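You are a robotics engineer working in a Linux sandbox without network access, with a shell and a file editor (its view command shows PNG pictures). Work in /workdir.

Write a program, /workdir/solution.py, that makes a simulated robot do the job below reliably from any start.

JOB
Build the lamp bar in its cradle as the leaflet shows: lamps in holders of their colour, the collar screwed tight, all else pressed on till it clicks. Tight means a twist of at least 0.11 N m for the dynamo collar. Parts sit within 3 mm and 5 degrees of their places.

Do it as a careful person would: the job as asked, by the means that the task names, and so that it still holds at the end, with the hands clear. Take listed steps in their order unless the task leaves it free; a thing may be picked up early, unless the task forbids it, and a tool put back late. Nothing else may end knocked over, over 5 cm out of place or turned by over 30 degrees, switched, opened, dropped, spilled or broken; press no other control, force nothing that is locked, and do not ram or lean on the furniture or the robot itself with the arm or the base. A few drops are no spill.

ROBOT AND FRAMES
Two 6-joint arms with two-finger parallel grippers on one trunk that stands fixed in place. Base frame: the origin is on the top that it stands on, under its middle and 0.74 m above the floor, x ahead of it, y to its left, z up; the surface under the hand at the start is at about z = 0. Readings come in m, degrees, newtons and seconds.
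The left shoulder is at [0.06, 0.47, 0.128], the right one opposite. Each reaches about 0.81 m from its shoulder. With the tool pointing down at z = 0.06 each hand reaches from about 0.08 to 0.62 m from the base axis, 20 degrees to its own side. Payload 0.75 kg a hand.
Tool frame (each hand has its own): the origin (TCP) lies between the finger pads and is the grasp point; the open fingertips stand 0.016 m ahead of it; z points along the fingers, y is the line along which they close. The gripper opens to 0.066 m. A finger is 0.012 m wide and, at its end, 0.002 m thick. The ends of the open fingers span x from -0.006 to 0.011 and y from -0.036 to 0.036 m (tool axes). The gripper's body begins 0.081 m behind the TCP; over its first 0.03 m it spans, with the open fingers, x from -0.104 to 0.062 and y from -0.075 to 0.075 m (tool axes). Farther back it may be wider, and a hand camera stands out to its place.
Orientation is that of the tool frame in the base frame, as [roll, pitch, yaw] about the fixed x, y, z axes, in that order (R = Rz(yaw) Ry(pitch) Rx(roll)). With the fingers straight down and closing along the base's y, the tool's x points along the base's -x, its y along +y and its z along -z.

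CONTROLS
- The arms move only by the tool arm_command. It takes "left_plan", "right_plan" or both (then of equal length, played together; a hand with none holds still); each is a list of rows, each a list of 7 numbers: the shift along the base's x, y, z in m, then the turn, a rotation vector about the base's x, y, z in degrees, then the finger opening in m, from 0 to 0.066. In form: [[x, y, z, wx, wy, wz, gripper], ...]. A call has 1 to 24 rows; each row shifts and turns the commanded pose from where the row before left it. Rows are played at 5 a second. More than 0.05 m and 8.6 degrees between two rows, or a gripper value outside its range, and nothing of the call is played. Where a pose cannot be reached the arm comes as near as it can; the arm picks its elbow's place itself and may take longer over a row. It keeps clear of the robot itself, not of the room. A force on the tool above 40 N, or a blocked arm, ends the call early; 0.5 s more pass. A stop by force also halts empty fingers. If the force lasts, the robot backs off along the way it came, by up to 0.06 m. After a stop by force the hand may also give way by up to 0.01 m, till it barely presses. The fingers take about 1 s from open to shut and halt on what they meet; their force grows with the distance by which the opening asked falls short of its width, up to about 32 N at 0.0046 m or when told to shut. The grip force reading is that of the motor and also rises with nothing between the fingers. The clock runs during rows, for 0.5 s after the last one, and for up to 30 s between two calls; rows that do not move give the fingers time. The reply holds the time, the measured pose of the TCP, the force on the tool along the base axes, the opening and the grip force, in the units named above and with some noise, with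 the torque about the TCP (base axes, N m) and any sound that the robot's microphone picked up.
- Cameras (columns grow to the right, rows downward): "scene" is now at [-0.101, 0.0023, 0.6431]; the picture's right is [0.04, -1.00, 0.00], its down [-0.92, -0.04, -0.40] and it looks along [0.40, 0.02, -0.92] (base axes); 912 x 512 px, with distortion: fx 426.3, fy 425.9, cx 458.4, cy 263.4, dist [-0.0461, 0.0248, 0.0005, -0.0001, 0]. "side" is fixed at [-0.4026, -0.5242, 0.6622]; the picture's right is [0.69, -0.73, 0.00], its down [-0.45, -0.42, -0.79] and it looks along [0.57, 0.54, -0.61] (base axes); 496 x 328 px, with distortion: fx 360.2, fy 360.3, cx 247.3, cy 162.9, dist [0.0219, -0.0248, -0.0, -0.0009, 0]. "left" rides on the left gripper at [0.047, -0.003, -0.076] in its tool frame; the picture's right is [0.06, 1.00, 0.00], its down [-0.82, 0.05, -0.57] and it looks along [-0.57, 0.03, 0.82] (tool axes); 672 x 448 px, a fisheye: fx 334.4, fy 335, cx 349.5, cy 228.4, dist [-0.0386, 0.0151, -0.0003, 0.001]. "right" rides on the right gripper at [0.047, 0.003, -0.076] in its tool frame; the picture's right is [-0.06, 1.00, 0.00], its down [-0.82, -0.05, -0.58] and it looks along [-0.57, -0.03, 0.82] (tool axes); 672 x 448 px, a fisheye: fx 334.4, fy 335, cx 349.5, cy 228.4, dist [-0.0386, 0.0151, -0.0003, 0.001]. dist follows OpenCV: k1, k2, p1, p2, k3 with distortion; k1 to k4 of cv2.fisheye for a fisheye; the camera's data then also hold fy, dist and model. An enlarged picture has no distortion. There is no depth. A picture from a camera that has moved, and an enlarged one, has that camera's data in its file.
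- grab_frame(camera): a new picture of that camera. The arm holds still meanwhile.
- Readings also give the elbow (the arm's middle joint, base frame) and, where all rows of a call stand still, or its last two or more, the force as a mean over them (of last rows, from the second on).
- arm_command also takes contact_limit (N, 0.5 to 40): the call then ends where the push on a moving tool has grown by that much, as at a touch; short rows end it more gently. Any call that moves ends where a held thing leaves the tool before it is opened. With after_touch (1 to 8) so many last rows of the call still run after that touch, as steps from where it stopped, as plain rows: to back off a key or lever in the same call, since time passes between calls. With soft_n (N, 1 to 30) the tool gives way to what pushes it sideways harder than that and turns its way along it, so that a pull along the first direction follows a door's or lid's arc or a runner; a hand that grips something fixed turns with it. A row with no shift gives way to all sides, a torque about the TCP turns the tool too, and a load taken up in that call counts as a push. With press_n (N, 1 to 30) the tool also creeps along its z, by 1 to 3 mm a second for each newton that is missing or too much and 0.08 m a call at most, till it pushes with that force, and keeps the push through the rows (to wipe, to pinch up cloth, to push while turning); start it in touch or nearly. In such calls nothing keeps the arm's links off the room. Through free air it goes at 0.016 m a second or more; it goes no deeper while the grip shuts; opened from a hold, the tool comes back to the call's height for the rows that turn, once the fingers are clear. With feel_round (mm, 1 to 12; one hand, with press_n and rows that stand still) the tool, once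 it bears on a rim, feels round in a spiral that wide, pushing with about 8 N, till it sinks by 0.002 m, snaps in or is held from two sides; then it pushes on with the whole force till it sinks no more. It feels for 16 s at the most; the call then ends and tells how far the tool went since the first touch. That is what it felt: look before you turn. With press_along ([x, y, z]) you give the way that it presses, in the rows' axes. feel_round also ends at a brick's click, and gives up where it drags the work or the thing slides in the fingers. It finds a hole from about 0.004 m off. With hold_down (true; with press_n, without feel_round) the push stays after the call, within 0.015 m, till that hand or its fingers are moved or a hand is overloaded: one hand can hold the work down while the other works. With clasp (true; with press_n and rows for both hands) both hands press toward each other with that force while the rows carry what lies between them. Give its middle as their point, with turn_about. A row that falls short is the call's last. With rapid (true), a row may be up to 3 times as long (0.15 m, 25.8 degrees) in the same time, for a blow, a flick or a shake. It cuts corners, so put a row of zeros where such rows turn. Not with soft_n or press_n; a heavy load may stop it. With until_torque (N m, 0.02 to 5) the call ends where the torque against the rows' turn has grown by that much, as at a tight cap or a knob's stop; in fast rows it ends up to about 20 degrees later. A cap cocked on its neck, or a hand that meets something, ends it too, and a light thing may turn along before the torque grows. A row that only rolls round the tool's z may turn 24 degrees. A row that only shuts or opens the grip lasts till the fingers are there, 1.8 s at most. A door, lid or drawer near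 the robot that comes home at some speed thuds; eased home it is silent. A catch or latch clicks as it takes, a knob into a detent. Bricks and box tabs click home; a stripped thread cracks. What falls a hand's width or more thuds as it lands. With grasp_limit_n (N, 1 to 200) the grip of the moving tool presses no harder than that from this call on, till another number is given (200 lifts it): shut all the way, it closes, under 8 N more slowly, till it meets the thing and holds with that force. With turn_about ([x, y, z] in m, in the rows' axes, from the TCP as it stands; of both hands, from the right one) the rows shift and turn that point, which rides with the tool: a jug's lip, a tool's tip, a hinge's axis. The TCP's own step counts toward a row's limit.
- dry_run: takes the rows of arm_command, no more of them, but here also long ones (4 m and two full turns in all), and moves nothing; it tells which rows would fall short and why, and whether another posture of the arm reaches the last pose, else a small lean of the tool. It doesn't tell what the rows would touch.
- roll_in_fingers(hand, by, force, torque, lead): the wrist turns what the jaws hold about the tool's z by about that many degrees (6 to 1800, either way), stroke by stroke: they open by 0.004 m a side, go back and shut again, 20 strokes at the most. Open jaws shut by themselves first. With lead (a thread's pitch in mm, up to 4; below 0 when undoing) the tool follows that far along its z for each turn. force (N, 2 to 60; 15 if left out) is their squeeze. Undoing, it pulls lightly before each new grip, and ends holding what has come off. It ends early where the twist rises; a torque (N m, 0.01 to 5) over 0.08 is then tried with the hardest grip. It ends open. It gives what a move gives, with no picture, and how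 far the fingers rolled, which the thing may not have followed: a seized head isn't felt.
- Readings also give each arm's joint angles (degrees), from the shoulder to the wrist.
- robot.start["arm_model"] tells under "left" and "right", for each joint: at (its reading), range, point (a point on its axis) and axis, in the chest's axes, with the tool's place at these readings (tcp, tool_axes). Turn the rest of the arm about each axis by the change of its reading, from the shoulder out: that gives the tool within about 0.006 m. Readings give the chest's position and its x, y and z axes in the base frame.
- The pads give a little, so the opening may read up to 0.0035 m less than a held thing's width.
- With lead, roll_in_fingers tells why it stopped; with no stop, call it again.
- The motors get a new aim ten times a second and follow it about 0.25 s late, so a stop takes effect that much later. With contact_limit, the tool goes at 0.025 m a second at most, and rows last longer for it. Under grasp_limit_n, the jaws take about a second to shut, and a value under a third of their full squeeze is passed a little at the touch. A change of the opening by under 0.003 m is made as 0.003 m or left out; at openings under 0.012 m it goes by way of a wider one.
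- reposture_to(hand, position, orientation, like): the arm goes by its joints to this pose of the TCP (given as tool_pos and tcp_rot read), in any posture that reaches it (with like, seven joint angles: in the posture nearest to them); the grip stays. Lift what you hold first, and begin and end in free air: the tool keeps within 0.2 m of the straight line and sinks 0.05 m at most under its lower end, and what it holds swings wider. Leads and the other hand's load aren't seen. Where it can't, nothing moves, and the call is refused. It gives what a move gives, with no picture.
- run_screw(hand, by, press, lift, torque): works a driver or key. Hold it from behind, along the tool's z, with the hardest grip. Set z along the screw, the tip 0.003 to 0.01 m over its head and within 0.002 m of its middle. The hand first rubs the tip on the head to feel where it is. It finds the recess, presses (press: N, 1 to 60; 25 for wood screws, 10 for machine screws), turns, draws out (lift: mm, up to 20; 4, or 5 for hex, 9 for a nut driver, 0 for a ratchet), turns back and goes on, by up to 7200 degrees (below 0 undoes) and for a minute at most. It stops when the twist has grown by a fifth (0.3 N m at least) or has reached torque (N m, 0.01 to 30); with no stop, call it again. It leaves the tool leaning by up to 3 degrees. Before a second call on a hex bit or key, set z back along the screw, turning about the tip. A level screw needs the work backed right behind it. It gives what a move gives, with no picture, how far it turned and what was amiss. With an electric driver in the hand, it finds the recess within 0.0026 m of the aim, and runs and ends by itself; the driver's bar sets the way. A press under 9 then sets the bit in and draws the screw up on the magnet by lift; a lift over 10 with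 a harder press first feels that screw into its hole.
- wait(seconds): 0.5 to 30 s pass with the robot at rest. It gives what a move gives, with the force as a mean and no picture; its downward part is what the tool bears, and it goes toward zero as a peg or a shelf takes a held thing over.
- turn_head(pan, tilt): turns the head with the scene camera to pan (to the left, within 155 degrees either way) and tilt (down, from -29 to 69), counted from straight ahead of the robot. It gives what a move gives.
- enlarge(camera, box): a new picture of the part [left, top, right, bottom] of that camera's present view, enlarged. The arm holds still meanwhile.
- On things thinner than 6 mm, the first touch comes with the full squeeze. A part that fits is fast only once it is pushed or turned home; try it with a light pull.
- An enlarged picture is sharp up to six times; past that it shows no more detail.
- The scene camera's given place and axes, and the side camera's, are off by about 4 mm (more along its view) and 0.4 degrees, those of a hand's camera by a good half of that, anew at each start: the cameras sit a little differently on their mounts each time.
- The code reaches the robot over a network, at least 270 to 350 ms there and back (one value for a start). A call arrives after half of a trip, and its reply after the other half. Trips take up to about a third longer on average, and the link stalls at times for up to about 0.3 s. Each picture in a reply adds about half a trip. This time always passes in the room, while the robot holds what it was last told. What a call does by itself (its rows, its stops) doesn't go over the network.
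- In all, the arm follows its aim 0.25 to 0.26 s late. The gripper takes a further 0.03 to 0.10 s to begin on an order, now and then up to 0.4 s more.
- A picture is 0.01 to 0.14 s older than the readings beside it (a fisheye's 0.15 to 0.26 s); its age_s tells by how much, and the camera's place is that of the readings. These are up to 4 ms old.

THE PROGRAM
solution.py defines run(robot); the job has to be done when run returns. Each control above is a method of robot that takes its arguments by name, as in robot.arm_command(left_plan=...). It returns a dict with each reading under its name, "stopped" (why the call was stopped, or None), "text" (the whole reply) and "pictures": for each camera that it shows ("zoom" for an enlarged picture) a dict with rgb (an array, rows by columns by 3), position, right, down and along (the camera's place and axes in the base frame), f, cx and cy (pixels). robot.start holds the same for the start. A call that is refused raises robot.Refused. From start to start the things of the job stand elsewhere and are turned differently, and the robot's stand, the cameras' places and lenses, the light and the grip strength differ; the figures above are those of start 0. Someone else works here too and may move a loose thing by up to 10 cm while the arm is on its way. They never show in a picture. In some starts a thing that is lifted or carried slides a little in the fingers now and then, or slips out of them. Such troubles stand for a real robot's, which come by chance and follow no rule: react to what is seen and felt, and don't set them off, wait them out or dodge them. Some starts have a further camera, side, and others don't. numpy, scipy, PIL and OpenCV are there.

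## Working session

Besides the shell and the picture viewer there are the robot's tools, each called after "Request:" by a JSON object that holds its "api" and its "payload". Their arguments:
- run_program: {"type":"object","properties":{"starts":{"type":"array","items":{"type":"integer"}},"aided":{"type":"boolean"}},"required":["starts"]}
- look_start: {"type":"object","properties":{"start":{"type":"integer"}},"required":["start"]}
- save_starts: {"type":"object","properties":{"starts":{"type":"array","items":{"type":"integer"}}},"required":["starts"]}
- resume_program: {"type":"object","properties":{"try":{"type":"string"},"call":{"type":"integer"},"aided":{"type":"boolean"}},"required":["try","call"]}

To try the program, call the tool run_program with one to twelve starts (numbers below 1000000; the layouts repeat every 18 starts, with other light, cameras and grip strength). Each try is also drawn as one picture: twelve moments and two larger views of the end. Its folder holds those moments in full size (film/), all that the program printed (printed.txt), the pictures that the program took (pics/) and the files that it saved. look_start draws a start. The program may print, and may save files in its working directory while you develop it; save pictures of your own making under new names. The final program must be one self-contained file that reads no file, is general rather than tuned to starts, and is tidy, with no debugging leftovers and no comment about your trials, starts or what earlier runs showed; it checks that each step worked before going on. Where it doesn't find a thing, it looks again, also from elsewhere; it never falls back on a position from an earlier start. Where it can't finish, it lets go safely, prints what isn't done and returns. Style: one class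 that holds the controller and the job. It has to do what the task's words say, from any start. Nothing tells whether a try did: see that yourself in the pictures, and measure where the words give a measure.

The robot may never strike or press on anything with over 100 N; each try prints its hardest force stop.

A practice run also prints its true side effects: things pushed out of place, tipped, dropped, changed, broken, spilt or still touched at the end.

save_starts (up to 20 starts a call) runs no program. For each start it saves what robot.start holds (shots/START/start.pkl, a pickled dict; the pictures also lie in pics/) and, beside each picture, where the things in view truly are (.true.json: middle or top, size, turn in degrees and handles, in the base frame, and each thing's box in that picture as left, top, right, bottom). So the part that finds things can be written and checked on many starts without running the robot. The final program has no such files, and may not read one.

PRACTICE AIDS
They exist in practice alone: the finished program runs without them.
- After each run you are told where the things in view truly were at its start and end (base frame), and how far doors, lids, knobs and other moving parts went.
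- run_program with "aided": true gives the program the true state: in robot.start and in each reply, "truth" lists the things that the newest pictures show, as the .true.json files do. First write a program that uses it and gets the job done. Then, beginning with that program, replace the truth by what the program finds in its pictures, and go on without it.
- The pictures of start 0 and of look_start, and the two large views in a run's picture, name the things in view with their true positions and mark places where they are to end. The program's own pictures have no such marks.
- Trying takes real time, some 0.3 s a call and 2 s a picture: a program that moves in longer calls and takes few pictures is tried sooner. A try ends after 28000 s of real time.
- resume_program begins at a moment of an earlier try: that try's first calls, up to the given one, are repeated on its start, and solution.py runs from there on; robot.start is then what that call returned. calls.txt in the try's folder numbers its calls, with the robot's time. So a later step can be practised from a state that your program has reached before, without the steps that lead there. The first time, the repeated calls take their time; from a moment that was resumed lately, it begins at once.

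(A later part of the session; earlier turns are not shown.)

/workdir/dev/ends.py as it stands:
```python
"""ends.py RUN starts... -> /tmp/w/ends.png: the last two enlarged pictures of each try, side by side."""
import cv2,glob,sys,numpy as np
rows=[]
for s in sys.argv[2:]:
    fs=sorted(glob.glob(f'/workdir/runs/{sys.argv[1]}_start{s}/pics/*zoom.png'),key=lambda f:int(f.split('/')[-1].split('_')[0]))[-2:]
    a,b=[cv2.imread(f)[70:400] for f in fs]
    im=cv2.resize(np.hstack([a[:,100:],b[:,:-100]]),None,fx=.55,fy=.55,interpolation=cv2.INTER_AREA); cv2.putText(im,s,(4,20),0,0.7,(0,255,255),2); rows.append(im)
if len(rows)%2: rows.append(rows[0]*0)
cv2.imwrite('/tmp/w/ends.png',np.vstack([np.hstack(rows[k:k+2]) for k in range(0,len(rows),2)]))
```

Request:
{"api": "run_program", "payload": {"starts": [134,135,136,137,138,139,152,153,154,155,156,157], "aided": false}}

```text
start 134: the program ran to its end; ended at 1558 s after 761 calls; force stops 0; side effects: none; picture: runs/049_start134/film.png
truly, at the start (base frame, m): dynamo middle [0.178, -0.064, 0.012], turned -105.0 degrees; dynamo collar middle [0.185, -0.17, 0.025], turned 149.0 degrees; blinker block middle [0.194, -0.259, 0.007], turned -61.0 degrees; red lamp middle [0.171, 0.196, 0.007], turned -116.0 degrees; green lamp middle [0.038, 0.202, 0.007], turned 30.0 degrees; yellow lamp middle [0.283, 0.311, 0.007], turned 116.0 degrees; yellow lamp middle [0.07, 0.29, 0.007], turned 95.0 degrees; green lamp middle [0.314, -0.132, 0.007], turned 34.0 degrees; red lamp middle [0.193, 0.011, 0.007], turned 92.0 degrees; lamp lens middle [0.334, 0.103, 0.012], turned -112.0 degrees; lamp lens middle [0.329, 0.164, 0.012], turned -53.0 degrees; lamp lens middle [0.295, 0.215, 0.018],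 turned 5.0 degrees; lamp lens middle [0.117, 0.208, 0.012], turned -115.0 degrees; lamp lens middle [0.318, -0.002, 0.012], turned -123.0 degrees; lamp lens middle [0.231, 0.352, 0.012], turned -180.0 degrees; propeller middle [0.279, -0.439, 0.008], turned 80.0 degrees
truly, at the end (base frame, m): dynamo middle [0.12, -0.014, 0.06], turned 91.0 degrees; dynamo collar middle [0.12, -0.014, 0.045], turned -144.0 degrees; blinker block middle [0.12, -0.064, 0.031], turned -91.0 degrees; red lamp middle [0.119, 0.151, 0.034], turned 75.0 degrees; green lamp middle [0.119, 0.111, 0.034], turned 92.0 degrees; yellow lamp middle [0.119, 0.071, 0.034], turned 75.0 degrees; yellow lamp middle [0.12, -0.099, 0.034], turned -26.0 degrees; green lamp middle [0.12, -0.139, 0.034], turned -90.0 degrees; red lamp middle [0.12, -0.179, 0.034], turned -125.0 degrees; lamp lens middle [0.119, 0.071, 0.039], turned -15.0 degrees; lamp lens middle [0.12, -0.179, 0.039], turned -150.0 degrees; lamp lens middle [0.119, 0.111, 0.039], turned 90.0 degrees; lamp lens middle [0.12, -0.139, 0.039], turned -90.0 degrees; lamp lens middle [0.12, -0.099, 0.039], turned -15.0 degrees; lamp lens middle [0.119, 0.151, 0.039], turned 108.0 degrees; propeller middle [0.125, -0.029, 0.076], turned 29.0 degrees
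dynamo: the dynamo cannot be fitted as it is held
yellow lamp: stopped in row 20 (left hand): the arm was blocked (upper arm on something outside); the commanded pose is now the measured one
The lamp bar is built.

start 135: the program ran to its end; ended at 1751 s after 835 calls; force stops 0; side effects: none; picture: runs/049_start135/film.png
truly, at the start (base frame, m): dynamo middle [0.445, -0.007, 0.012], turned -11.0 degrees; dynamo collar middle [0.43, -0.158, 0.026], turned -65.0 degrees; blinker block middle [0.399, -0.314, 0.007], turned 117.0 degrees; red lamp middle [0.42, 0.328, 0.013], turned -158.0 degrees; green lamp middle [0.226, 0.324, 0.007], turned 157.0 degrees; yellow lamp middle [0.29, 0.345, 0.007], turned -45.0 degrees; yellow lamp middle [0.398, 0.23, 0.013], turned 151.0 degrees; green lamp middle [0.429, 0.152, 0.013], turned 106.0 degrees; red lamp middle [0.376, 0.469, 0.007], turned 78.0 degrees; lamp lens middle [0.272, 0.257, 0.012], turned 46.0 degrees; lamp lens middle [0.481, 0.188, 0.012], turned -17.0 degrees; lamp lens middle [0.543, 0.287, 0.012], turned 32.0 degrees; lamp lens middle [0.196, 0.218, 0.012], turned -119.0 degrees; lamp lens middle [0.508, 0.395, 0.012], turned 82.0 degrees; lamp lens middle [0.367, 0.387, 0.012], turned -36.0 degrees; propeller middle [0.203, -0.321, 0.008], turned 134.0 degrees
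truly, at the end (base frame, m): dynamo middle [0.27, 0.036, 0.06], turned 90.0 degrees; dynamo collar middle [0.27, 0.036, 0.045], turned 6.0 degrees; blinker block middle [0.27, -0.014, 0.031], turned 89.0 degrees; red lamp middle [0.271, -0.129, 0.034], turned -90.0 degrees; green lamp middle [0.271, -0.089, 0.034], turned -122.0 degrees; yellow lamp middle [0.27, 0.12, 0.034], turned 119.0 degrees; yellow lamp middle [0.27, -0.049, 0.034], turned 0.0 degrees; green lamp middle [0.27, 0.16, 0.034], turned 74.0 degrees; red lamp middle [0.27, 0.201, 0.034], turned 105.0 degrees; lamp lens middle [0.27, 0.161, 0.039], turned 105.0 degrees; lamp lens middle [0.27, -0.049, 0.039], turned -92.0 degrees; lamp lens middle [0.271, -0.089, 0.039], turned -105.0 degrees; lamp lens middle [0.27, 0.121, 0.039], turned 105.0 degrees; lamp lens middle [0.271, -0.129, 0.039], turned -120.0 degrees; lamp lens middle [0.27, 0.201, 0.039], turned 120.0 degrees; propeller middle [0.276, 0.021, 0.076], turned 29.0 degrees
collar: the collar is not where it was
yellow lamp: the yellow lamp slipped out of the fingers
The lamp bar is built.

start 136: the program ran to its end; ended at 1547 s after 750 calls; force stops 0; side effects: none; picture: runs/049_start136/film.png
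truly, at the start (base frame, m): dynamo middle [0.396, -0.137, 0.012], turned -44.0 degrees; dynamo collar middle [0.42, -0.058, 0.021], turned -84.0 degrees; blinker block middle [0.411, -0.294, 0.007], turned 72.0 degrees; red lamp middle [0.425, 0.245, 0.007], turned 166.0 degrees; green lamp middle [0.268, 0.306, 0.007], turned -175.0 degrees; yellow lamp middle [0.433, 0.188, 0.007], turned 92.0 degrees; yellow lamp middle [0.262, 0.398, 0.007], turned -173.0 degrees; green lamp middle [0.495, 0.262, 0.007], turned 138.0 degrees; red lamp middle [0.351, 0.12, 0.013], turned 2.0 degrees; lamp lens middle [0.397, 0.306, 0.012], turned 107.0 degrees; lamp lens middle [0.434, 0.08, 0.012], turned -78.0 degrees; lamp lens middle [0.28, 0.03, 0.012], turned 132.0 degrees; lamp lens middle [0.373, 0.377, 0.012], turned 144.0 degrees; lamp lens middle [0.361, 0.029, 0.018], turned -108.0 degrees; lamp lens middle [0.211, 0.249, 0.012], turned 130.0 degrees; propeller middle [0.23, -0.417, 0.008], turned -155.0 degrees
truly, at the end (base frame, m): dynamo middle [0.22, -0.014, 0.06], turned -90.0 degrees; dynamo collar middle [0.22, -0.014, 0.045], turned -49.0 degrees; blinker block middle [0.22, -0.064, 0.031], turned -90.0 degrees; red lamp middle [0.22, 0.151, 0.034], turned 106.0 degrees; green lamp middle [0.22, 0.111, 0.034], turned 108.0 degrees; yellow lamp middle [0.22, -0.099, 0.034], turned -104.0 degrees; yellow lamp middle [0.22, 0.071, 0.034], turned 119.0 degrees; green lamp middle [0.22, -0.139, 0.034], turned 139.0 degrees; red lamp middle [0.22, -0.179, 0.034], turned -119.0 degrees; lamp lens middle [0.22, 0.071, 0.039], turned 105.0 degrees; lamp lens middle [0.22, -0.139, 0.039], turned -122.0 degrees; lamp lens middle [0.22, -0.179, 0.039], turned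 -90.0 degrees; lamp lens middle [0.22, 0.111, 0.039], turned 75.0 degrees; lamp lens middle [0.22, -0.099, 0.039], turned -104.0 degrees; lamp lens middle [0.22, 0.151, 0.039], turned 18.0 degrees; propeller middle [0.23, -0.001, 0.076], turned 150.0 degrees
The lamp bar is built.

start 137: the program ran to its end; ended at 1485 s after 680 calls; force stops 0; side effects: none; picture: runs/049_start137/film.png
truly, at the start (base frame, m): dynamo middle [0.318, 0.281, 0.012], turned 53.0 degrees; dynamo collar middle [0.395, -0.119, 0.027], turned 6.0 degrees; blinker block middle [0.283, -0.26, 0.007], turned 95.0 degrees; red lamp middle [0.463, 0.037, 0.007], turned -145.0 degrees; green lamp middle [0.187, 0.29, 0.007], turned 154.0 degrees; yellow lamp middle [0.229, 0.354, 0.007], turned 1.0 degrees; yellow lamp middle [0.336, 0.226, 0.007], turned -127.0 degrees; green lamp middle [0.468, -0.131, 0.007], turned 57.0 degrees; red lamp middle [0.247, 0.279, 0.007], turned 169.0 degrees; lamp lens middle [0.487, 0.317, 0.012], turned 79.0 degrees; lamp lens middle [0.276, 0.403, 0.012], turned -91.0 degrees; lamp lens middle [0.42, 0.091, 0.018], turned 104.0 degrees; lamp lens middle [0.555, 0.336, 0.012], turned -53.0 degrees; lamp lens middle [0.475, 0.386, 0.012], turned 50.0 degrees; lamp lens middle [0.2, 0.081, 0.012], turned 49.0 degrees; propeller middle [0.336, -0.438, 0.008], turned -45.0 degrees
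truly, at the end (base frame, m): dynamo middle [0.27, 0.036, 0.06], turned 91.0 degrees; dynamo collar middle [0.27, 0.036, 0.045], turned 34.0 degrees; blinker block middle [0.27, -0.014, 0.031], turned 90.0 degrees; red lamp middle [0.271, -0.128, 0.034], turned -18.0 degrees; green lamp middle [0.27, 0.161, 0.034], turned 106.0 degrees; yellow lamp middle [0.27, 0.121, 0.035], turned 91.0 degrees; yellow lamp middle [0.271, -0.049, 0.034], turned 75.0 degrees; green lamp middle [0.271, -0.089, 0.034], turned -105.0 degrees; red lamp middle [0.269, 0.201, 0.034], turned 104.0 degrees; lamp lens middle [0.27, 0.161, 0.039], turned 106.0 degrees; lamp lens middle [0.269, 0.201, 0.039], turned 135.0 degrees; lamp lens middle [0.27, 0.121, 0.039], turned 105.0 degrees; lamp lens middle [0.271, -0.129, 0.039], turned -120.0 degrees; lamp lens middle [0.271, -0.089, 0.039], turned -90.0 degrees; lamp lens middle [0.271, -0.049, 0.039], turned -106.0 degrees; propeller middle [0.254, 0.039, 0.076], turned -90.0 degrees
The lamp bar is built.

start 138: the program ran to its end; ended at 1548 s after 790 calls; force stops 0; side effects: none; picture: runs/049_start138/film.png
truly, at the start (base frame, m): dynamo middle [0.319, -0.111, 0.012], turned 7.0 degrees; dynamo collar middle [0.463, -0.199, 0.027], turned 101.0 degrees; blinker block middle [0.419, -0.334, 0.007], turned -113.0 degrees; red lamp middle [0.326, 0.147, 0.007], turned -107.0 degrees; green lamp middle [0.496, 0.324, 0.007], turned 153.0 degrees; yellow lamp middle [0.145, 0.288, 0.007], turned 138.0 degrees; yellow lamp middle [0.521, 0.266, 0.007], turned -22.0 degrees; green lamp middle [0.289, 0.278, 0.007], turned 111.0 degrees; red lamp middle [0.414, 0.04, 0.007], turned -175.0 degrees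; lamp lens middle [0.422, 0.241, 0.018], turned 129.0 degrees; lamp lens middle [0.286, 0.412, 0.012], turned -89.0 degrees; lamp lens middle [0.478, 0.158, 0.012], turned -160.0 degrees; lamp lens middle [0.343, 0.046, 0.012], turned 177.0 degrees; lamp lens middle [0.33, 0.214, 0.012], turned 92.0 degrees; lamp lens middle [0.232, 0.311, 0.012], turned -105.0 degrees; propeller middle [0.191, -0.286, 0.008], turned 53.0 degrees
truly, at the end (base frame, m): dynamo middle [0.27, 0.036, 0.06], turned -90.0 degrees; dynamo collar middle [0.27, 0.036, 0.045], turned 139.0 degrees; blinker block middle [0.27, -0.014, 0.031], turned 90.0 degrees; red lamp middle [0.271, 0.201, 0.034], turned 105.0 degrees; green lamp middle [0.271, -0.089, 0.034], turned -76.0 degrees; yellow lamp middle [0.271, 0.121, 0.034], turned 116.0 degrees; yellow lamp middle [0.27, -0.049, 0.034], turned -73.0 degrees; green lamp middle [0.271, 0.161, 0.034], turned 117.0 degrees; red lamp middle [0.271, -0.129, 0.034], turned -104.0 degrees; lamp lens middle [0.27, 0.121, 0.039], turned 106.0 degrees; lamp lens middle [0.27, -0.089, 0.039], turned -89.0 degrees; lamp lens middle [0.271, 0.201, 0.039], turned 133.0 degrees; lamp lens middle [0.27, -0.049, 0.039], turned -14.0 degrees; lamp lens middle [0.27, -0.129, 0.039], turned -120.0 degrees; lamp lens middle [0.27, 0.161, 0.039], turned 105.0 degrees; propeller middle [0.255, 0.038, 0.076], turned -91.0 degrees
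The lamp bar is built.

start 139: the program ran to its end; ended at 1499 s after 757 calls; force stops 0; side effects: none; picture: runs/049_start139/film.png
truly, at the start (base frame, m): dynamo middle [0.316, -0.302, 0.012], turned -46.0 degrees; dynamo collar middle [0.279, -0.215, 0.025], turned 163.0 degrees; blinker block middle [0.365, -0.389, 0.007], turned 28.0 degrees; red lamp middle [0.293, 0.143, 0.008], turned -136.0 degrees; green lamp middle [0.431, 0.032, 0.007], turned -59.0 degrees; yellow lamp middle [0.431, -0.085, 0.007], turned -85.0 degrees; yellow lamp middle [0.376, 0.133, 0.013], turned -135.0 degrees; green lamp middle [0.473, 0.301, 0.007], turned 41.0 degrees; red lamp middle [0.298, 0.007, 0.007], turned -155.0 degrees; lamp lens middle [0.356, 0.046, 0.018], turned -148.0 degrees; lamp lens middle [0.284, 0.208, 0.015], turned -165.0 degrees; lamp lens middle [0.393, 0.327, 0.012], turned 12.0 degrees; lamp lens middle [0.238, 0.299, 0.012], turned 74.0 degrees; lamp lens middle [0.166, 0.228, 0.012], turned -4.0 degrees; lamp lens middle [0.43, 0.205, 0.012], turned 164.0 degrees; propeller middle [0.093, -0.239, 0.008], turned -52.0 degrees
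truly, at the end (base frame, m): dynamo middle [0.22, -0.014, 0.06], turned -92.0 degrees; dynamo collar middle [0.22, -0.014, 0.045], turned -124.0 degrees; blinker block middle [0.221, -0.064, 0.031], turned -90.0 degrees; red lamp middle [0.22, 0.151, 0.034], turned 104.0 degrees; green lamp middle [0.221, -0.139, 0.034], turned -75.0 degrees; yellow lamp middle [0.22, 0.071, 0.034], turned 122.0 degrees; yellow lamp middle [0.221, -0.099, 0.034], turned -139.0 degrees; green lamp middle [0.22, 0.111, 0.034], turned 97.0 degrees; red lamp middle [0.221, -0.179, 0.034], turned -105.0 degrees; lamp lens middle [0.221, -0.179, 0.039], turned -105.0 degrees; lamp lens middle [0.221, -0.099, 0.039], turned -105.0 degrees; lamp lens middle [0.221, -0.139, 0.039], turned -90.0 degrees; lamp lens middle [0.22, 0.111, 0.039], turned 89.0 degrees; lamp lens middle [0.22, 0.071, 0.039], turned 75.0 degrees; lamp lens middle [0.22, 0.151, 0.039], turned 120.0 degrees; propeller middle [0.23, -0.001, 0.076], turned 151.0 degrees
yellow lamp: the yellow lamp is not where it was
The lamp bar is built.

start 152: the program ran to its end; ended at 1493 s after 752 calls; force stops 0; side effects: none; picture: runs/049_start152/film.png
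truly, at the start (base frame, m): dynamo middle [0.178, -0.064, 0.012], turned -105.0 degrees; dynamo collar middle [0.185, -0.17, 0.025], turned 149.0 degrees; blinker block middle [0.194, -0.259, 0.007], turned -61.0 degrees; red lamp middle [0.171, 0.196, 0.007], turned -116.0 degrees; green lamp middle [0.038, 0.202, 0.007], turned 30.0 degrees; yellow lamp middle [0.283, 0.311, 0.007], turned 116.0 degrees; yellow lamp middle [0.07, 0.29, 0.007], turned 95.0 degrees; green lamp middle [0.314, -0.132, 0.007], turned 34.0 degrees; red lamp middle [0.193, 0.011, 0.007], turned 92.0 degrees; lamp lens middle [0.334, 0.103, 0.012], turned -112.0 degrees; lamp lens middle [0.329, 0.164, 0.012], turned -53.0 degrees; lamp lens middle [0.295, 0.215, 0.018], turned 5.0 degrees; lamp lens middle [0.117, 0.208, 0.012], turned -115.0 degrees; lamp lens middle [0.318, -0.002, 0.012], turned -123.0 degrees; lamp lens middle [0.231, 0.352, 0.012], turned -180.0 degrees; propeller middle [0.279, -0.439, 0.008], turned 80.0 degrees
truly, at the end (base frame, m): dynamo middle [0.12, -0.014, 0.06], turned -91.0 degrees; dynamo collar middle [0.12, -0.014, 0.045], turned -139.0 degrees; blinker block middle [0.12, -0.064, 0.031], turned -91.0 degrees; red lamp middle [0.12, 0.151, 0.034], turned 75.0 degrees; green lamp middle [0.12, 0.111, 0.034], turned 92.0 degrees; yellow lamp middle [0.12, 0.071, 0.034], turned 71.0 degrees; yellow lamp middle [0.121, -0.099, 0.034], turned 31.0 degrees; green lamp middle [0.121, -0.138, 0.034], turned -121.0 degrees; red lamp middle [0.121, -0.179, 0.034], turned -91.0 degrees; lamp lens middle [0.12, 0.071, 0.039], turned 75.0 degrees; lamp lens middle [0.121, -0.179, 0.039], turned -122.0 degrees; lamp lens middle [0.12, 0.111, 0.039],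 turned 90.0 degrees; lamp lens middle [0.121, -0.139, 0.039], turned -106.0 degrees; lamp lens middle [0.121, -0.099, 0.039], turned -14.0 degrees; lamp lens middle [0.12, 0.151, 0.039], turned 106.0 degrees; propeller middle [0.126, -0.028, 0.076], turned 30.0 degrees
dynamo: the hand does not get down to the dynamo
yellow lamp: stopped in row 7 (left hand): the arm was blocked (upper arm on something outside); the commanded pose is now the measured one
yellow lamp: stopped in row 20 (left hand): the arm was blocked (upper arm on something outside); the commanded pose is now the measured one
The lamp bar is built.

start 153: the program ran to its end; ended at 1625 s after 787 calls; force stops 0; side effects: none; picture: runs/049_start153/film.png
truly, at the start (base frame, m): dynamo middle [0.445, -0.007, 0.012], turned -11.0 degrees; dynamo collar middle [0.43, -0.158, 0.026], turned -65.0 degrees; blinker block middle [0.399, -0.314, 0.007], turned 117.0 degrees; red lamp middle [0.42, 0.328, 0.013], turned -158.0 degrees; green lamp middle [0.226, 0.324, 0.007], turned 157.0 degrees; yellow lamp middle [0.29, 0.345, 0.007], turned -45.0 degrees; yellow lamp middle [0.398, 0.23, 0.013], turned 151.0 degrees; green lamp middle [0.429, 0.152, 0.013], turned 106.0 degrees; red lamp middle [0.376, 0.469, 0.007], turned 78.0 degrees; lamp lens middle [0.272, 0.257, 0.012], turned 46.0 degrees; lamp lens middle [0.481, 0.188, 0.012], turned -17.0 degrees; lamp lens middle [0.543, 0.287, 0.012], turned 32.0 degrees; lamp lens middle [0.196, 0.218, 0.012], turned -119.0 degrees; lamp lens middle [0.508, 0.395, 0.012], turned 82.0 degrees; lamp lens middle [0.367, 0.387, 0.012], turned -36.0 degrees; propeller middle [0.203, -0.321, 0.008], turned 134.0 degrees
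truly, at the end (base frame, m): dynamo middle [0.27, 0.037, 0.06], turned -90.0 degrees; dynamo collar middle [0.27, 0.037, 0.045], turned 0.0 degrees; blinker block middle [0.27, -0.013, 0.031], turned 90.0 degrees; red lamp middle [0.27, -0.128, 0.034], turned -90.0 degrees; green lamp middle [0.271, -0.088, 0.034], turned -119.0 degrees; yellow lamp middle [0.27, 0.122, 0.034], turned 62.0 degrees; yellow lamp middle [0.271, -0.048, 0.034], turned -1.0 degrees; green lamp middle [0.27, 0.162, 0.034], turned 91.0 degrees; red lamp middle [0.271, 0.201, 0.034], turned 92.0 degrees; lamp lens middle [0.27, 0.202, 0.039], turned 151.0 degrees; lamp lens middle [0.27, -0.048, 0.039], turned -90.0 degrees; lamp lens middle [0.27, -0.088, 0.039], turned -96.0 degrees; lamp lens middle [0.27, 0.122, 0.039], turned 105.0 degrees; lamp lens middle [0.27, -0.128, 0.039], turned -121.0 degrees; lamp lens middle [0.27, 0.162, 0.039], turned 105.0 degrees; propeller middle [0.276, 0.022, 0.076], turned 30.0 degrees
dynamo: the dynamo is not between the fingers as it should be
dynamo: the dynamo is not between the fingers as it should be
The lamp bar is built.

start 154: the program ran to its end; ended at 1572 s after 770 calls; force stops 0; side effects: none; picture: runs/049_start154/film.png
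truly, at the start (base frame, m): dynamo middle [0.396, -0.137, 0.012], turned -44.0 degrees; dynamo collar middle [0.42, -0.058, 0.021], turned -84.0 degrees; blinker block middle [0.411, -0.294, 0.007], turned 72.0 degrees; red lamp middle [0.425, 0.245, 0.007], turned 166.0 degrees; green lamp middle [0.268, 0.306, 0.007], turned -175.0 degrees; yellow lamp middle [0.433, 0.188, 0.007], turned 92.0 degrees; yellow lamp middle [0.262, 0.398, 0.007], turned -173.0 degrees; green lamp middle [0.495, 0.262, 0.007], turned 138.0 degrees; red lamp middle [0.351, 0.12, 0.013], turned 2.0 degrees; lamp lens middle [0.397, 0.306, 0.012], turned 107.0 degrees; lamp lens middle [0.434, 0.08, 0.012], turned -78.0 degrees; lamp lens middle [0.28, 0.03, 0.012], turned 132.0 degrees; lamp lens middle [0.373, 0.377, 0.012], turned 144.0 degrees; lamp lens middle [0.361, 0.029, 0.018], turned -108.0 degrees; lamp lens middle [0.211, 0.249, 0.012], turned 130.0 degrees; propeller middle [0.23, -0.417, 0.008], turned -155.0 degrees
truly, at the end (base frame, m): dynamo middle [0.22, -0.014, 0.06], turned 90.0 degrees; dynamo collar middle [0.22, -0.014, 0.045], turned -46.0 degrees; blinker block middle [0.22, -0.064, 0.031], turned -90.0 degrees; red lamp middle [0.22, 0.151, 0.034], turned 131.0 degrees; green lamp middle [0.22, 0.111, 0.034], turned 104.0 degrees; yellow lamp middle [0.221, -0.099, 0.034], turned -135.0 degrees; yellow lamp middle [0.22, 0.071, 0.034], turned 60.0 degrees; green lamp middle [0.221, -0.139, 0.034], turned 150.0 degrees; red lamp middle [0.221, -0.179, 0.034], turned 168.0 degrees; lamp lens middle [0.22, 0.071, 0.039], turned 106.0 degrees; lamp lens middle [0.221, -0.139, 0.039], turned -122.0 degrees; lamp lens middle [0.221, -0.179, 0.039],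 turned -90.0 degrees; lamp lens middle [0.22, 0.111, 0.039], turned 90.0 degrees; lamp lens middle [0.221, -0.099, 0.039], turned -105.0 degrees; lamp lens middle [0.22, 0.151, 0.039], turned 22.0 degrees; propeller middle [0.23, -0.002, 0.076], turned 150.0 degrees
The lamp bar is built.

start 155: the program ran to its end; ended at 1522 s after 761 calls; force stops 0; side effects: none; picture: runs/049_start155/film.png
truly, at the start (base frame, m): dynamo middle [0.318, 0.281, 0.012], turned 53.0 degrees; dynamo collar middle [0.395, -0.119, 0.027], turned 6.0 degrees; blinker block middle [0.283, -0.26, 0.007], turned 95.0 degrees; red lamp middle [0.463, 0.037, 0.007], turned -145.0 degrees; green lamp middle [0.187, 0.29, 0.007], turned 154.0 degrees; yellow lamp middle [0.229, 0.354, 0.007], turned 1.0 degrees; yellow lamp middle [0.336, 0.226, 0.007], turned -127.0 degrees; green lamp middle [0.468, -0.131, 0.007], turned 57.0 degrees; red lamp middle [0.247, 0.279, 0.007], turned 169.0 degrees; lamp lens middle [0.487, 0.317, 0.012], turned 79.0 degrees; lamp lens middle [0.276, 0.403, 0.012], turned -91.0 degrees; lamp lens middle [0.42, 0.091, 0.018], turned 104.0 degrees; lamp lens middle [0.555, 0.336, 0.012], turned -53.0 degrees; lamp lens middle [0.475, 0.386, 0.012], turned 50.0 degrees; lamp lens middle [0.2, 0.081, 0.012], turned 49.0 degrees; propeller middle [0.336, -0.438, 0.008], turned -45.0 degrees
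truly, at the end (base frame, m): dynamo middle [0.27, 0.037, 0.06], turned -91.0 degrees; dynamo collar middle [0.27, 0.037, 0.045], turned 41.0 degrees; blinker block middle [0.27, -0.013, 0.031], turned 92.0 degrees; red lamp middle [0.271, -0.128, 0.034], turned -113.0 degrees; green lamp middle [0.27, 0.161, 0.034], turned 109.0 degrees; yellow lamp middle [0.27, 0.122, 0.034], turned 85.0 degrees; yellow lamp middle [0.271, -0.048, 0.034], turned 89.0 degrees; green lamp middle [0.271, -0.088, 0.034], turned -166.0 degrees; red lamp middle [0.27, 0.201, 0.034], turned 105.0 degrees; lamp lens middle [0.27, 0.162, 0.039], turned 106.0 degrees; lamp lens middle [0.27, 0.202, 0.039], turned 134.0 degrees; lamp lens middle [0.27, 0.122, 0.039], turned 106.0 degrees; lamp lens middle [0.271, -0.128, 0.039], turned -120.0 degrees; lamp lens middle [0.271, -0.088, 0.039], turned -90.0 degrees; lamp lens middle [0.271, -0.048, 0.039], turned -106.0 degrees; propeller middle [0.255, 0.039, 0.076], turned -90.0 degrees
dynamo: the dynamo cannot be fitted as it is held
The lamp bar is built.

start 156: the program ran to its end; ended at 1454 s after 711 calls; force stops 0; side effects: none; picture: runs/049_start156/film.png
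truly, at the start (base frame, m): dynamo middle [0.319, -0.111, 0.012], turned 7.0 degrees; dynamo collar middle [0.463, -0.199, 0.027], turned 101.0 degrees; blinker block middle [0.419, -0.334, 0.007], turned -113.0 degrees; red lamp middle [0.326, 0.147, 0.007], turned -107.0 degrees; green lamp middle [0.496, 0.324, 0.007], turned 153.0 degrees; yellow lamp middle [0.145, 0.288, 0.007], turned 138.0 degrees; yellow lamp middle [0.521, 0.266, 0.007], turned -22.0 degrees; green lamp middle [0.289, 0.278, 0.007], turned 111.0 degrees; red lamp middle [0.414, 0.04, 0.007], turned -175.0 degrees; lamp lens middle [0.422, 0.241, 0.018], turned 129.0 degrees; lamp lens middle [0.285, 0.412, 0.012], turned -89.0 degrees; lamp lens middle [0.478, 0.158, 0.012], turned -160.0 degrees; lamp lens middle [0.343, 0.046, 0.012], turned 177.0 degrees; lamp lens middle [0.33, 0.214, 0.012], turned 92.0 degrees; lamp lens middle [0.232, 0.311, 0.012], turned -105.0 degrees; propeller middle [0.191, -0.286, 0.008], turned 53.0 degrees
truly, at the end (base frame, m): dynamo middle [0.27, 0.037, 0.06], turned -91.0 degrees; dynamo collar middle [0.27, 0.037, 0.045], turned 134.0 degrees; blinker block middle [0.27, -0.013, 0.031], turned 90.0 degrees; red lamp middle [0.27, 0.201, 0.034], turned 121.0 degrees; green lamp middle [0.27, -0.088, 0.034], turned -120.0 degrees; yellow lamp middle [0.27, 0.122, 0.034], turned 117.0 degrees; yellow lamp middle [0.27, -0.048, 0.034], turned -120.0 degrees; green lamp middle [0.27, 0.162, 0.034], turned 88.0 degrees; red lamp middle [0.27, -0.128, 0.034], turned -121.0 degrees; lamp lens middle [0.27, 0.122, 0.039], turned 105.0 degrees; lamp lens middle [0.27, 0.202, 0.039], turned 136.0 degrees; lamp lens middle [0.27, -0.048, 0.039], turned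 -105.0 degrees; lamp lens middle [0.27, -0.088, 0.039], turned -90.0 degrees; lamp lens middle [0.27, -0.128, 0.039], turned -120.0 degrees; lamp lens middle [0.27, 0.162, 0.039], turned 105.0 degrees; propeller middle [0.254, 0.039, 0.076], turned -90.0 degrees
The lamp bar is built.

start 157: the program ran to its end; ended at 1419 s after 733 calls; force stops 0; side effects: none; picture: runs/049_start157/film.png
truly, at the start (base frame, m): dynamo middle [0.316, -0.302, 0.012], turned -46.0 degrees; dynamo collar middle [0.279, -0.215, 0.025], turned 163.0 degrees; blinker block middle [0.365, -0.389, 0.007], turned 28.0 degrees; red lamp middle [0.293, 0.143, 0.008], turned -136.0 degrees; green lamp middle [0.431, 0.032, 0.007], turned -59.0 degrees; yellow lamp middle [0.431, -0.085, 0.007], turned -85.0 degrees; yellow lamp middle [0.376, 0.133, 0.013], turned -135.0 degrees; green lamp middle [0.473, 0.301, 0.007], turned 41.0 degrees; red lamp middle [0.298, 0.007, 0.007], turned -155.0 degrees; lamp lens middle [0.356, 0.046, 0.018], turned -148.0 degrees; lamp lens middle [0.284, 0.208, 0.015], turned -165.0 degrees; lamp lens middle [0.393, 0.327, 0.012], turned 12.0 degrees; lamp lens middle [0.238, 0.299, 0.012], turned 74.0 degrees; lamp lens middle [0.166, 0.228, 0.012], turned -4.0 degrees; lamp lens middle [0.43, 0.205, 0.012], turned 164.0 degrees; propeller middle [0.093, -0.239, 0.008], turned -52.0 degrees
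truly, at the end (base frame, m): dynamo middle [0.22, -0.014, 0.06], turned -90.0 degrees; dynamo collar middle [0.22, -0.014, 0.045], turned -122.0 degrees; blinker block middle [0.22, -0.064, 0.031], turned -90.0 degrees; red lamp middle [0.221, -0.179, 0.034], turned -166.0 degrees; green lamp middle [0.221, -0.139, 0.034], turned -136.0 degrees; yellow lamp middle [0.221, -0.099, 0.034], turned -104.0 degrees; yellow lamp middle [0.22, 0.071, 0.034], turned 135.0 degrees; green lamp middle [0.22, 0.111, 0.034], turned 91.0 degrees; red lamp middle [0.22, 0.151, 0.034], turned 144.0 degrees; lamp lens middle [0.221, -0.099, 0.039], turned -68.0 degrees; lamp lens middle [0.221, -0.139, 0.039], turned -90.0 degrees; lamp lens middle [0.221, -0.179, 0.039], turned -120.0 degrees; lamp lens middle [0.22, 0.111, 0.039], turned 89.0 degrees; lamp lens middle [0.22, 0.071, 0.039], turned 76.0 degrees; lamp lens middle [0.22, 0.151, 0.039], turned 116.0 degrees; propeller middle [0.23, -0.001, 0.076], turned 150.0 degrees
The lamp bar is built.
```

```bash
cd /workdir/dev; export OMP_NUM_THREADS=1; cmp ../solution.py ../solution_049.py; ls; python ends.py 049 134 135 136 137 138 139 152 153 154 155 156 157
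```

```text
__pycache__
aimf.py
an.py
ba.py
bars.pkl
base.py
bench.pkl
build.sh
cal0.pkl
core.py
e41.py
e42.py
e43.py
e44.py
ed.py
ends.py
ev.py
ex.py
exp.py
fake.py
final.py
from.txt
gd.py
kfit.py
lay0.pkl
lay1.pkl
lay10.pkl
lay11.pkl
lay12.pkl
lay13.pkl
lay14.pkl
lay15.pkl
lay16.pkl
lay17.pkl
lay2.pkl
lay3.pkl
lay4.pkl
lay5.pkl
lay6.pkl
lay7.pkl
lay8.pkl
lay9.pkl
logs.py
mem.py
mon.py
p1_geo.py
p2_shapes.py
p3_vision.py
p4_control.py
p5_seeing.py
p6_plan.py
p7_job.py
plot.py
pop.py
prof.py
snaps.py
sol_whole.py
st.py
t1.py
t10.py
t11.py
t12.py
t13.py
t14.py
t15.py
t16.py
t17.py
t18.py
t19.py
t2.py
t20.py
t21.py
t22.py
t23.py
t24.py
t25.py
t26.py
t27.py
t28.py
t3.py
t30.py
t31.py
t32.py
t33.py
t34.py
t35.py
t36.py
t4.py
t5.py
t6.py
t7.py
t8.py
t9.py
texts.py
tl.py
tr.py
## run 048 (solution_048.py = solution.py, 122-133): 12/12 built by truth. used starts up to 133.
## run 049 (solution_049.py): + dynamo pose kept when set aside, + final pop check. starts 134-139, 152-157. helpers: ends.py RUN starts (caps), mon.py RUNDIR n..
```

View /tmp/w/ends.png

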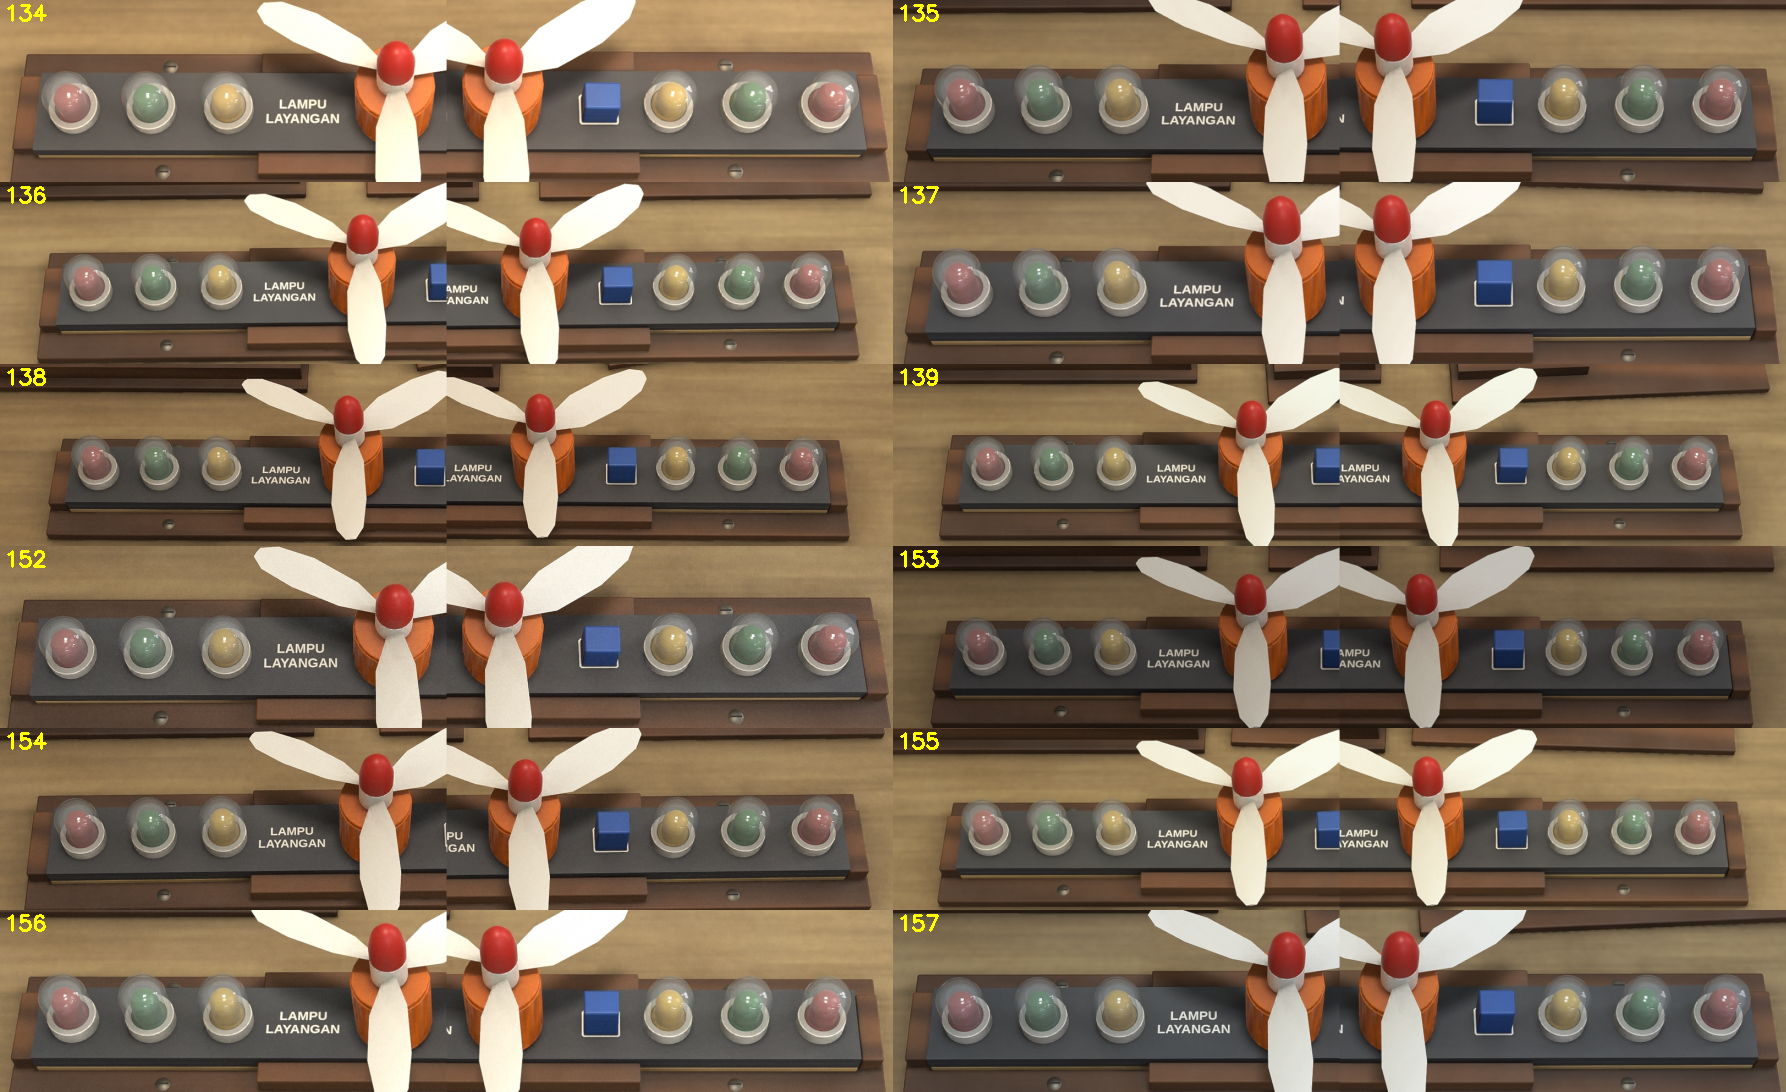

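```bash
cd /workdir; ls runs/049_start134 | head; grep -n -i "blocked" runs/049_start134/*.txt runs/049_start152/*.txt | cut -c1-400; grep -l -i "blocked" runs/04[5-9]*/printed.txt runs/04[5-9]*/calls.txt; cat runs/049_start152/printed.txt | cut -c1-250 | head -60
```

```text
calls.txt
film
film.png
pics
printed.txt
solution.py
runs/049_start134/printed.txt:2:yellow lamp: stopped in row 20 (left hand): the arm was blocked (upper arm on something outside); the commanded pose is now the measured one
runs/049_start152/printed.txt:2:yellow lamp: stopped in row 7 (left hand): the arm was blocked (upper arm on something outside); the commanded pose is now the measured one
runs/049_start152/printed.txt:3:yellow lamp: stopped in row 20 (left hand): the arm was blocked (upper arm on something outside); the commanded pose is now the measured one
runs/046_start102/printed.txt
runs/049_start134/printed.txt
runs/049_start152/printed.txt
dynamo: the hand does not get down to the dynamo
yellow lamp: stopped in row 7 (left hand): the arm was blocked (upper arm on something outside); the commanded pose is now the measured one
yellow lamp: stopped in row 20 (left hand): the arm was blocked (upper arm on something outside); the commanded pose is now the measured one
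The lamp bar is built.
```

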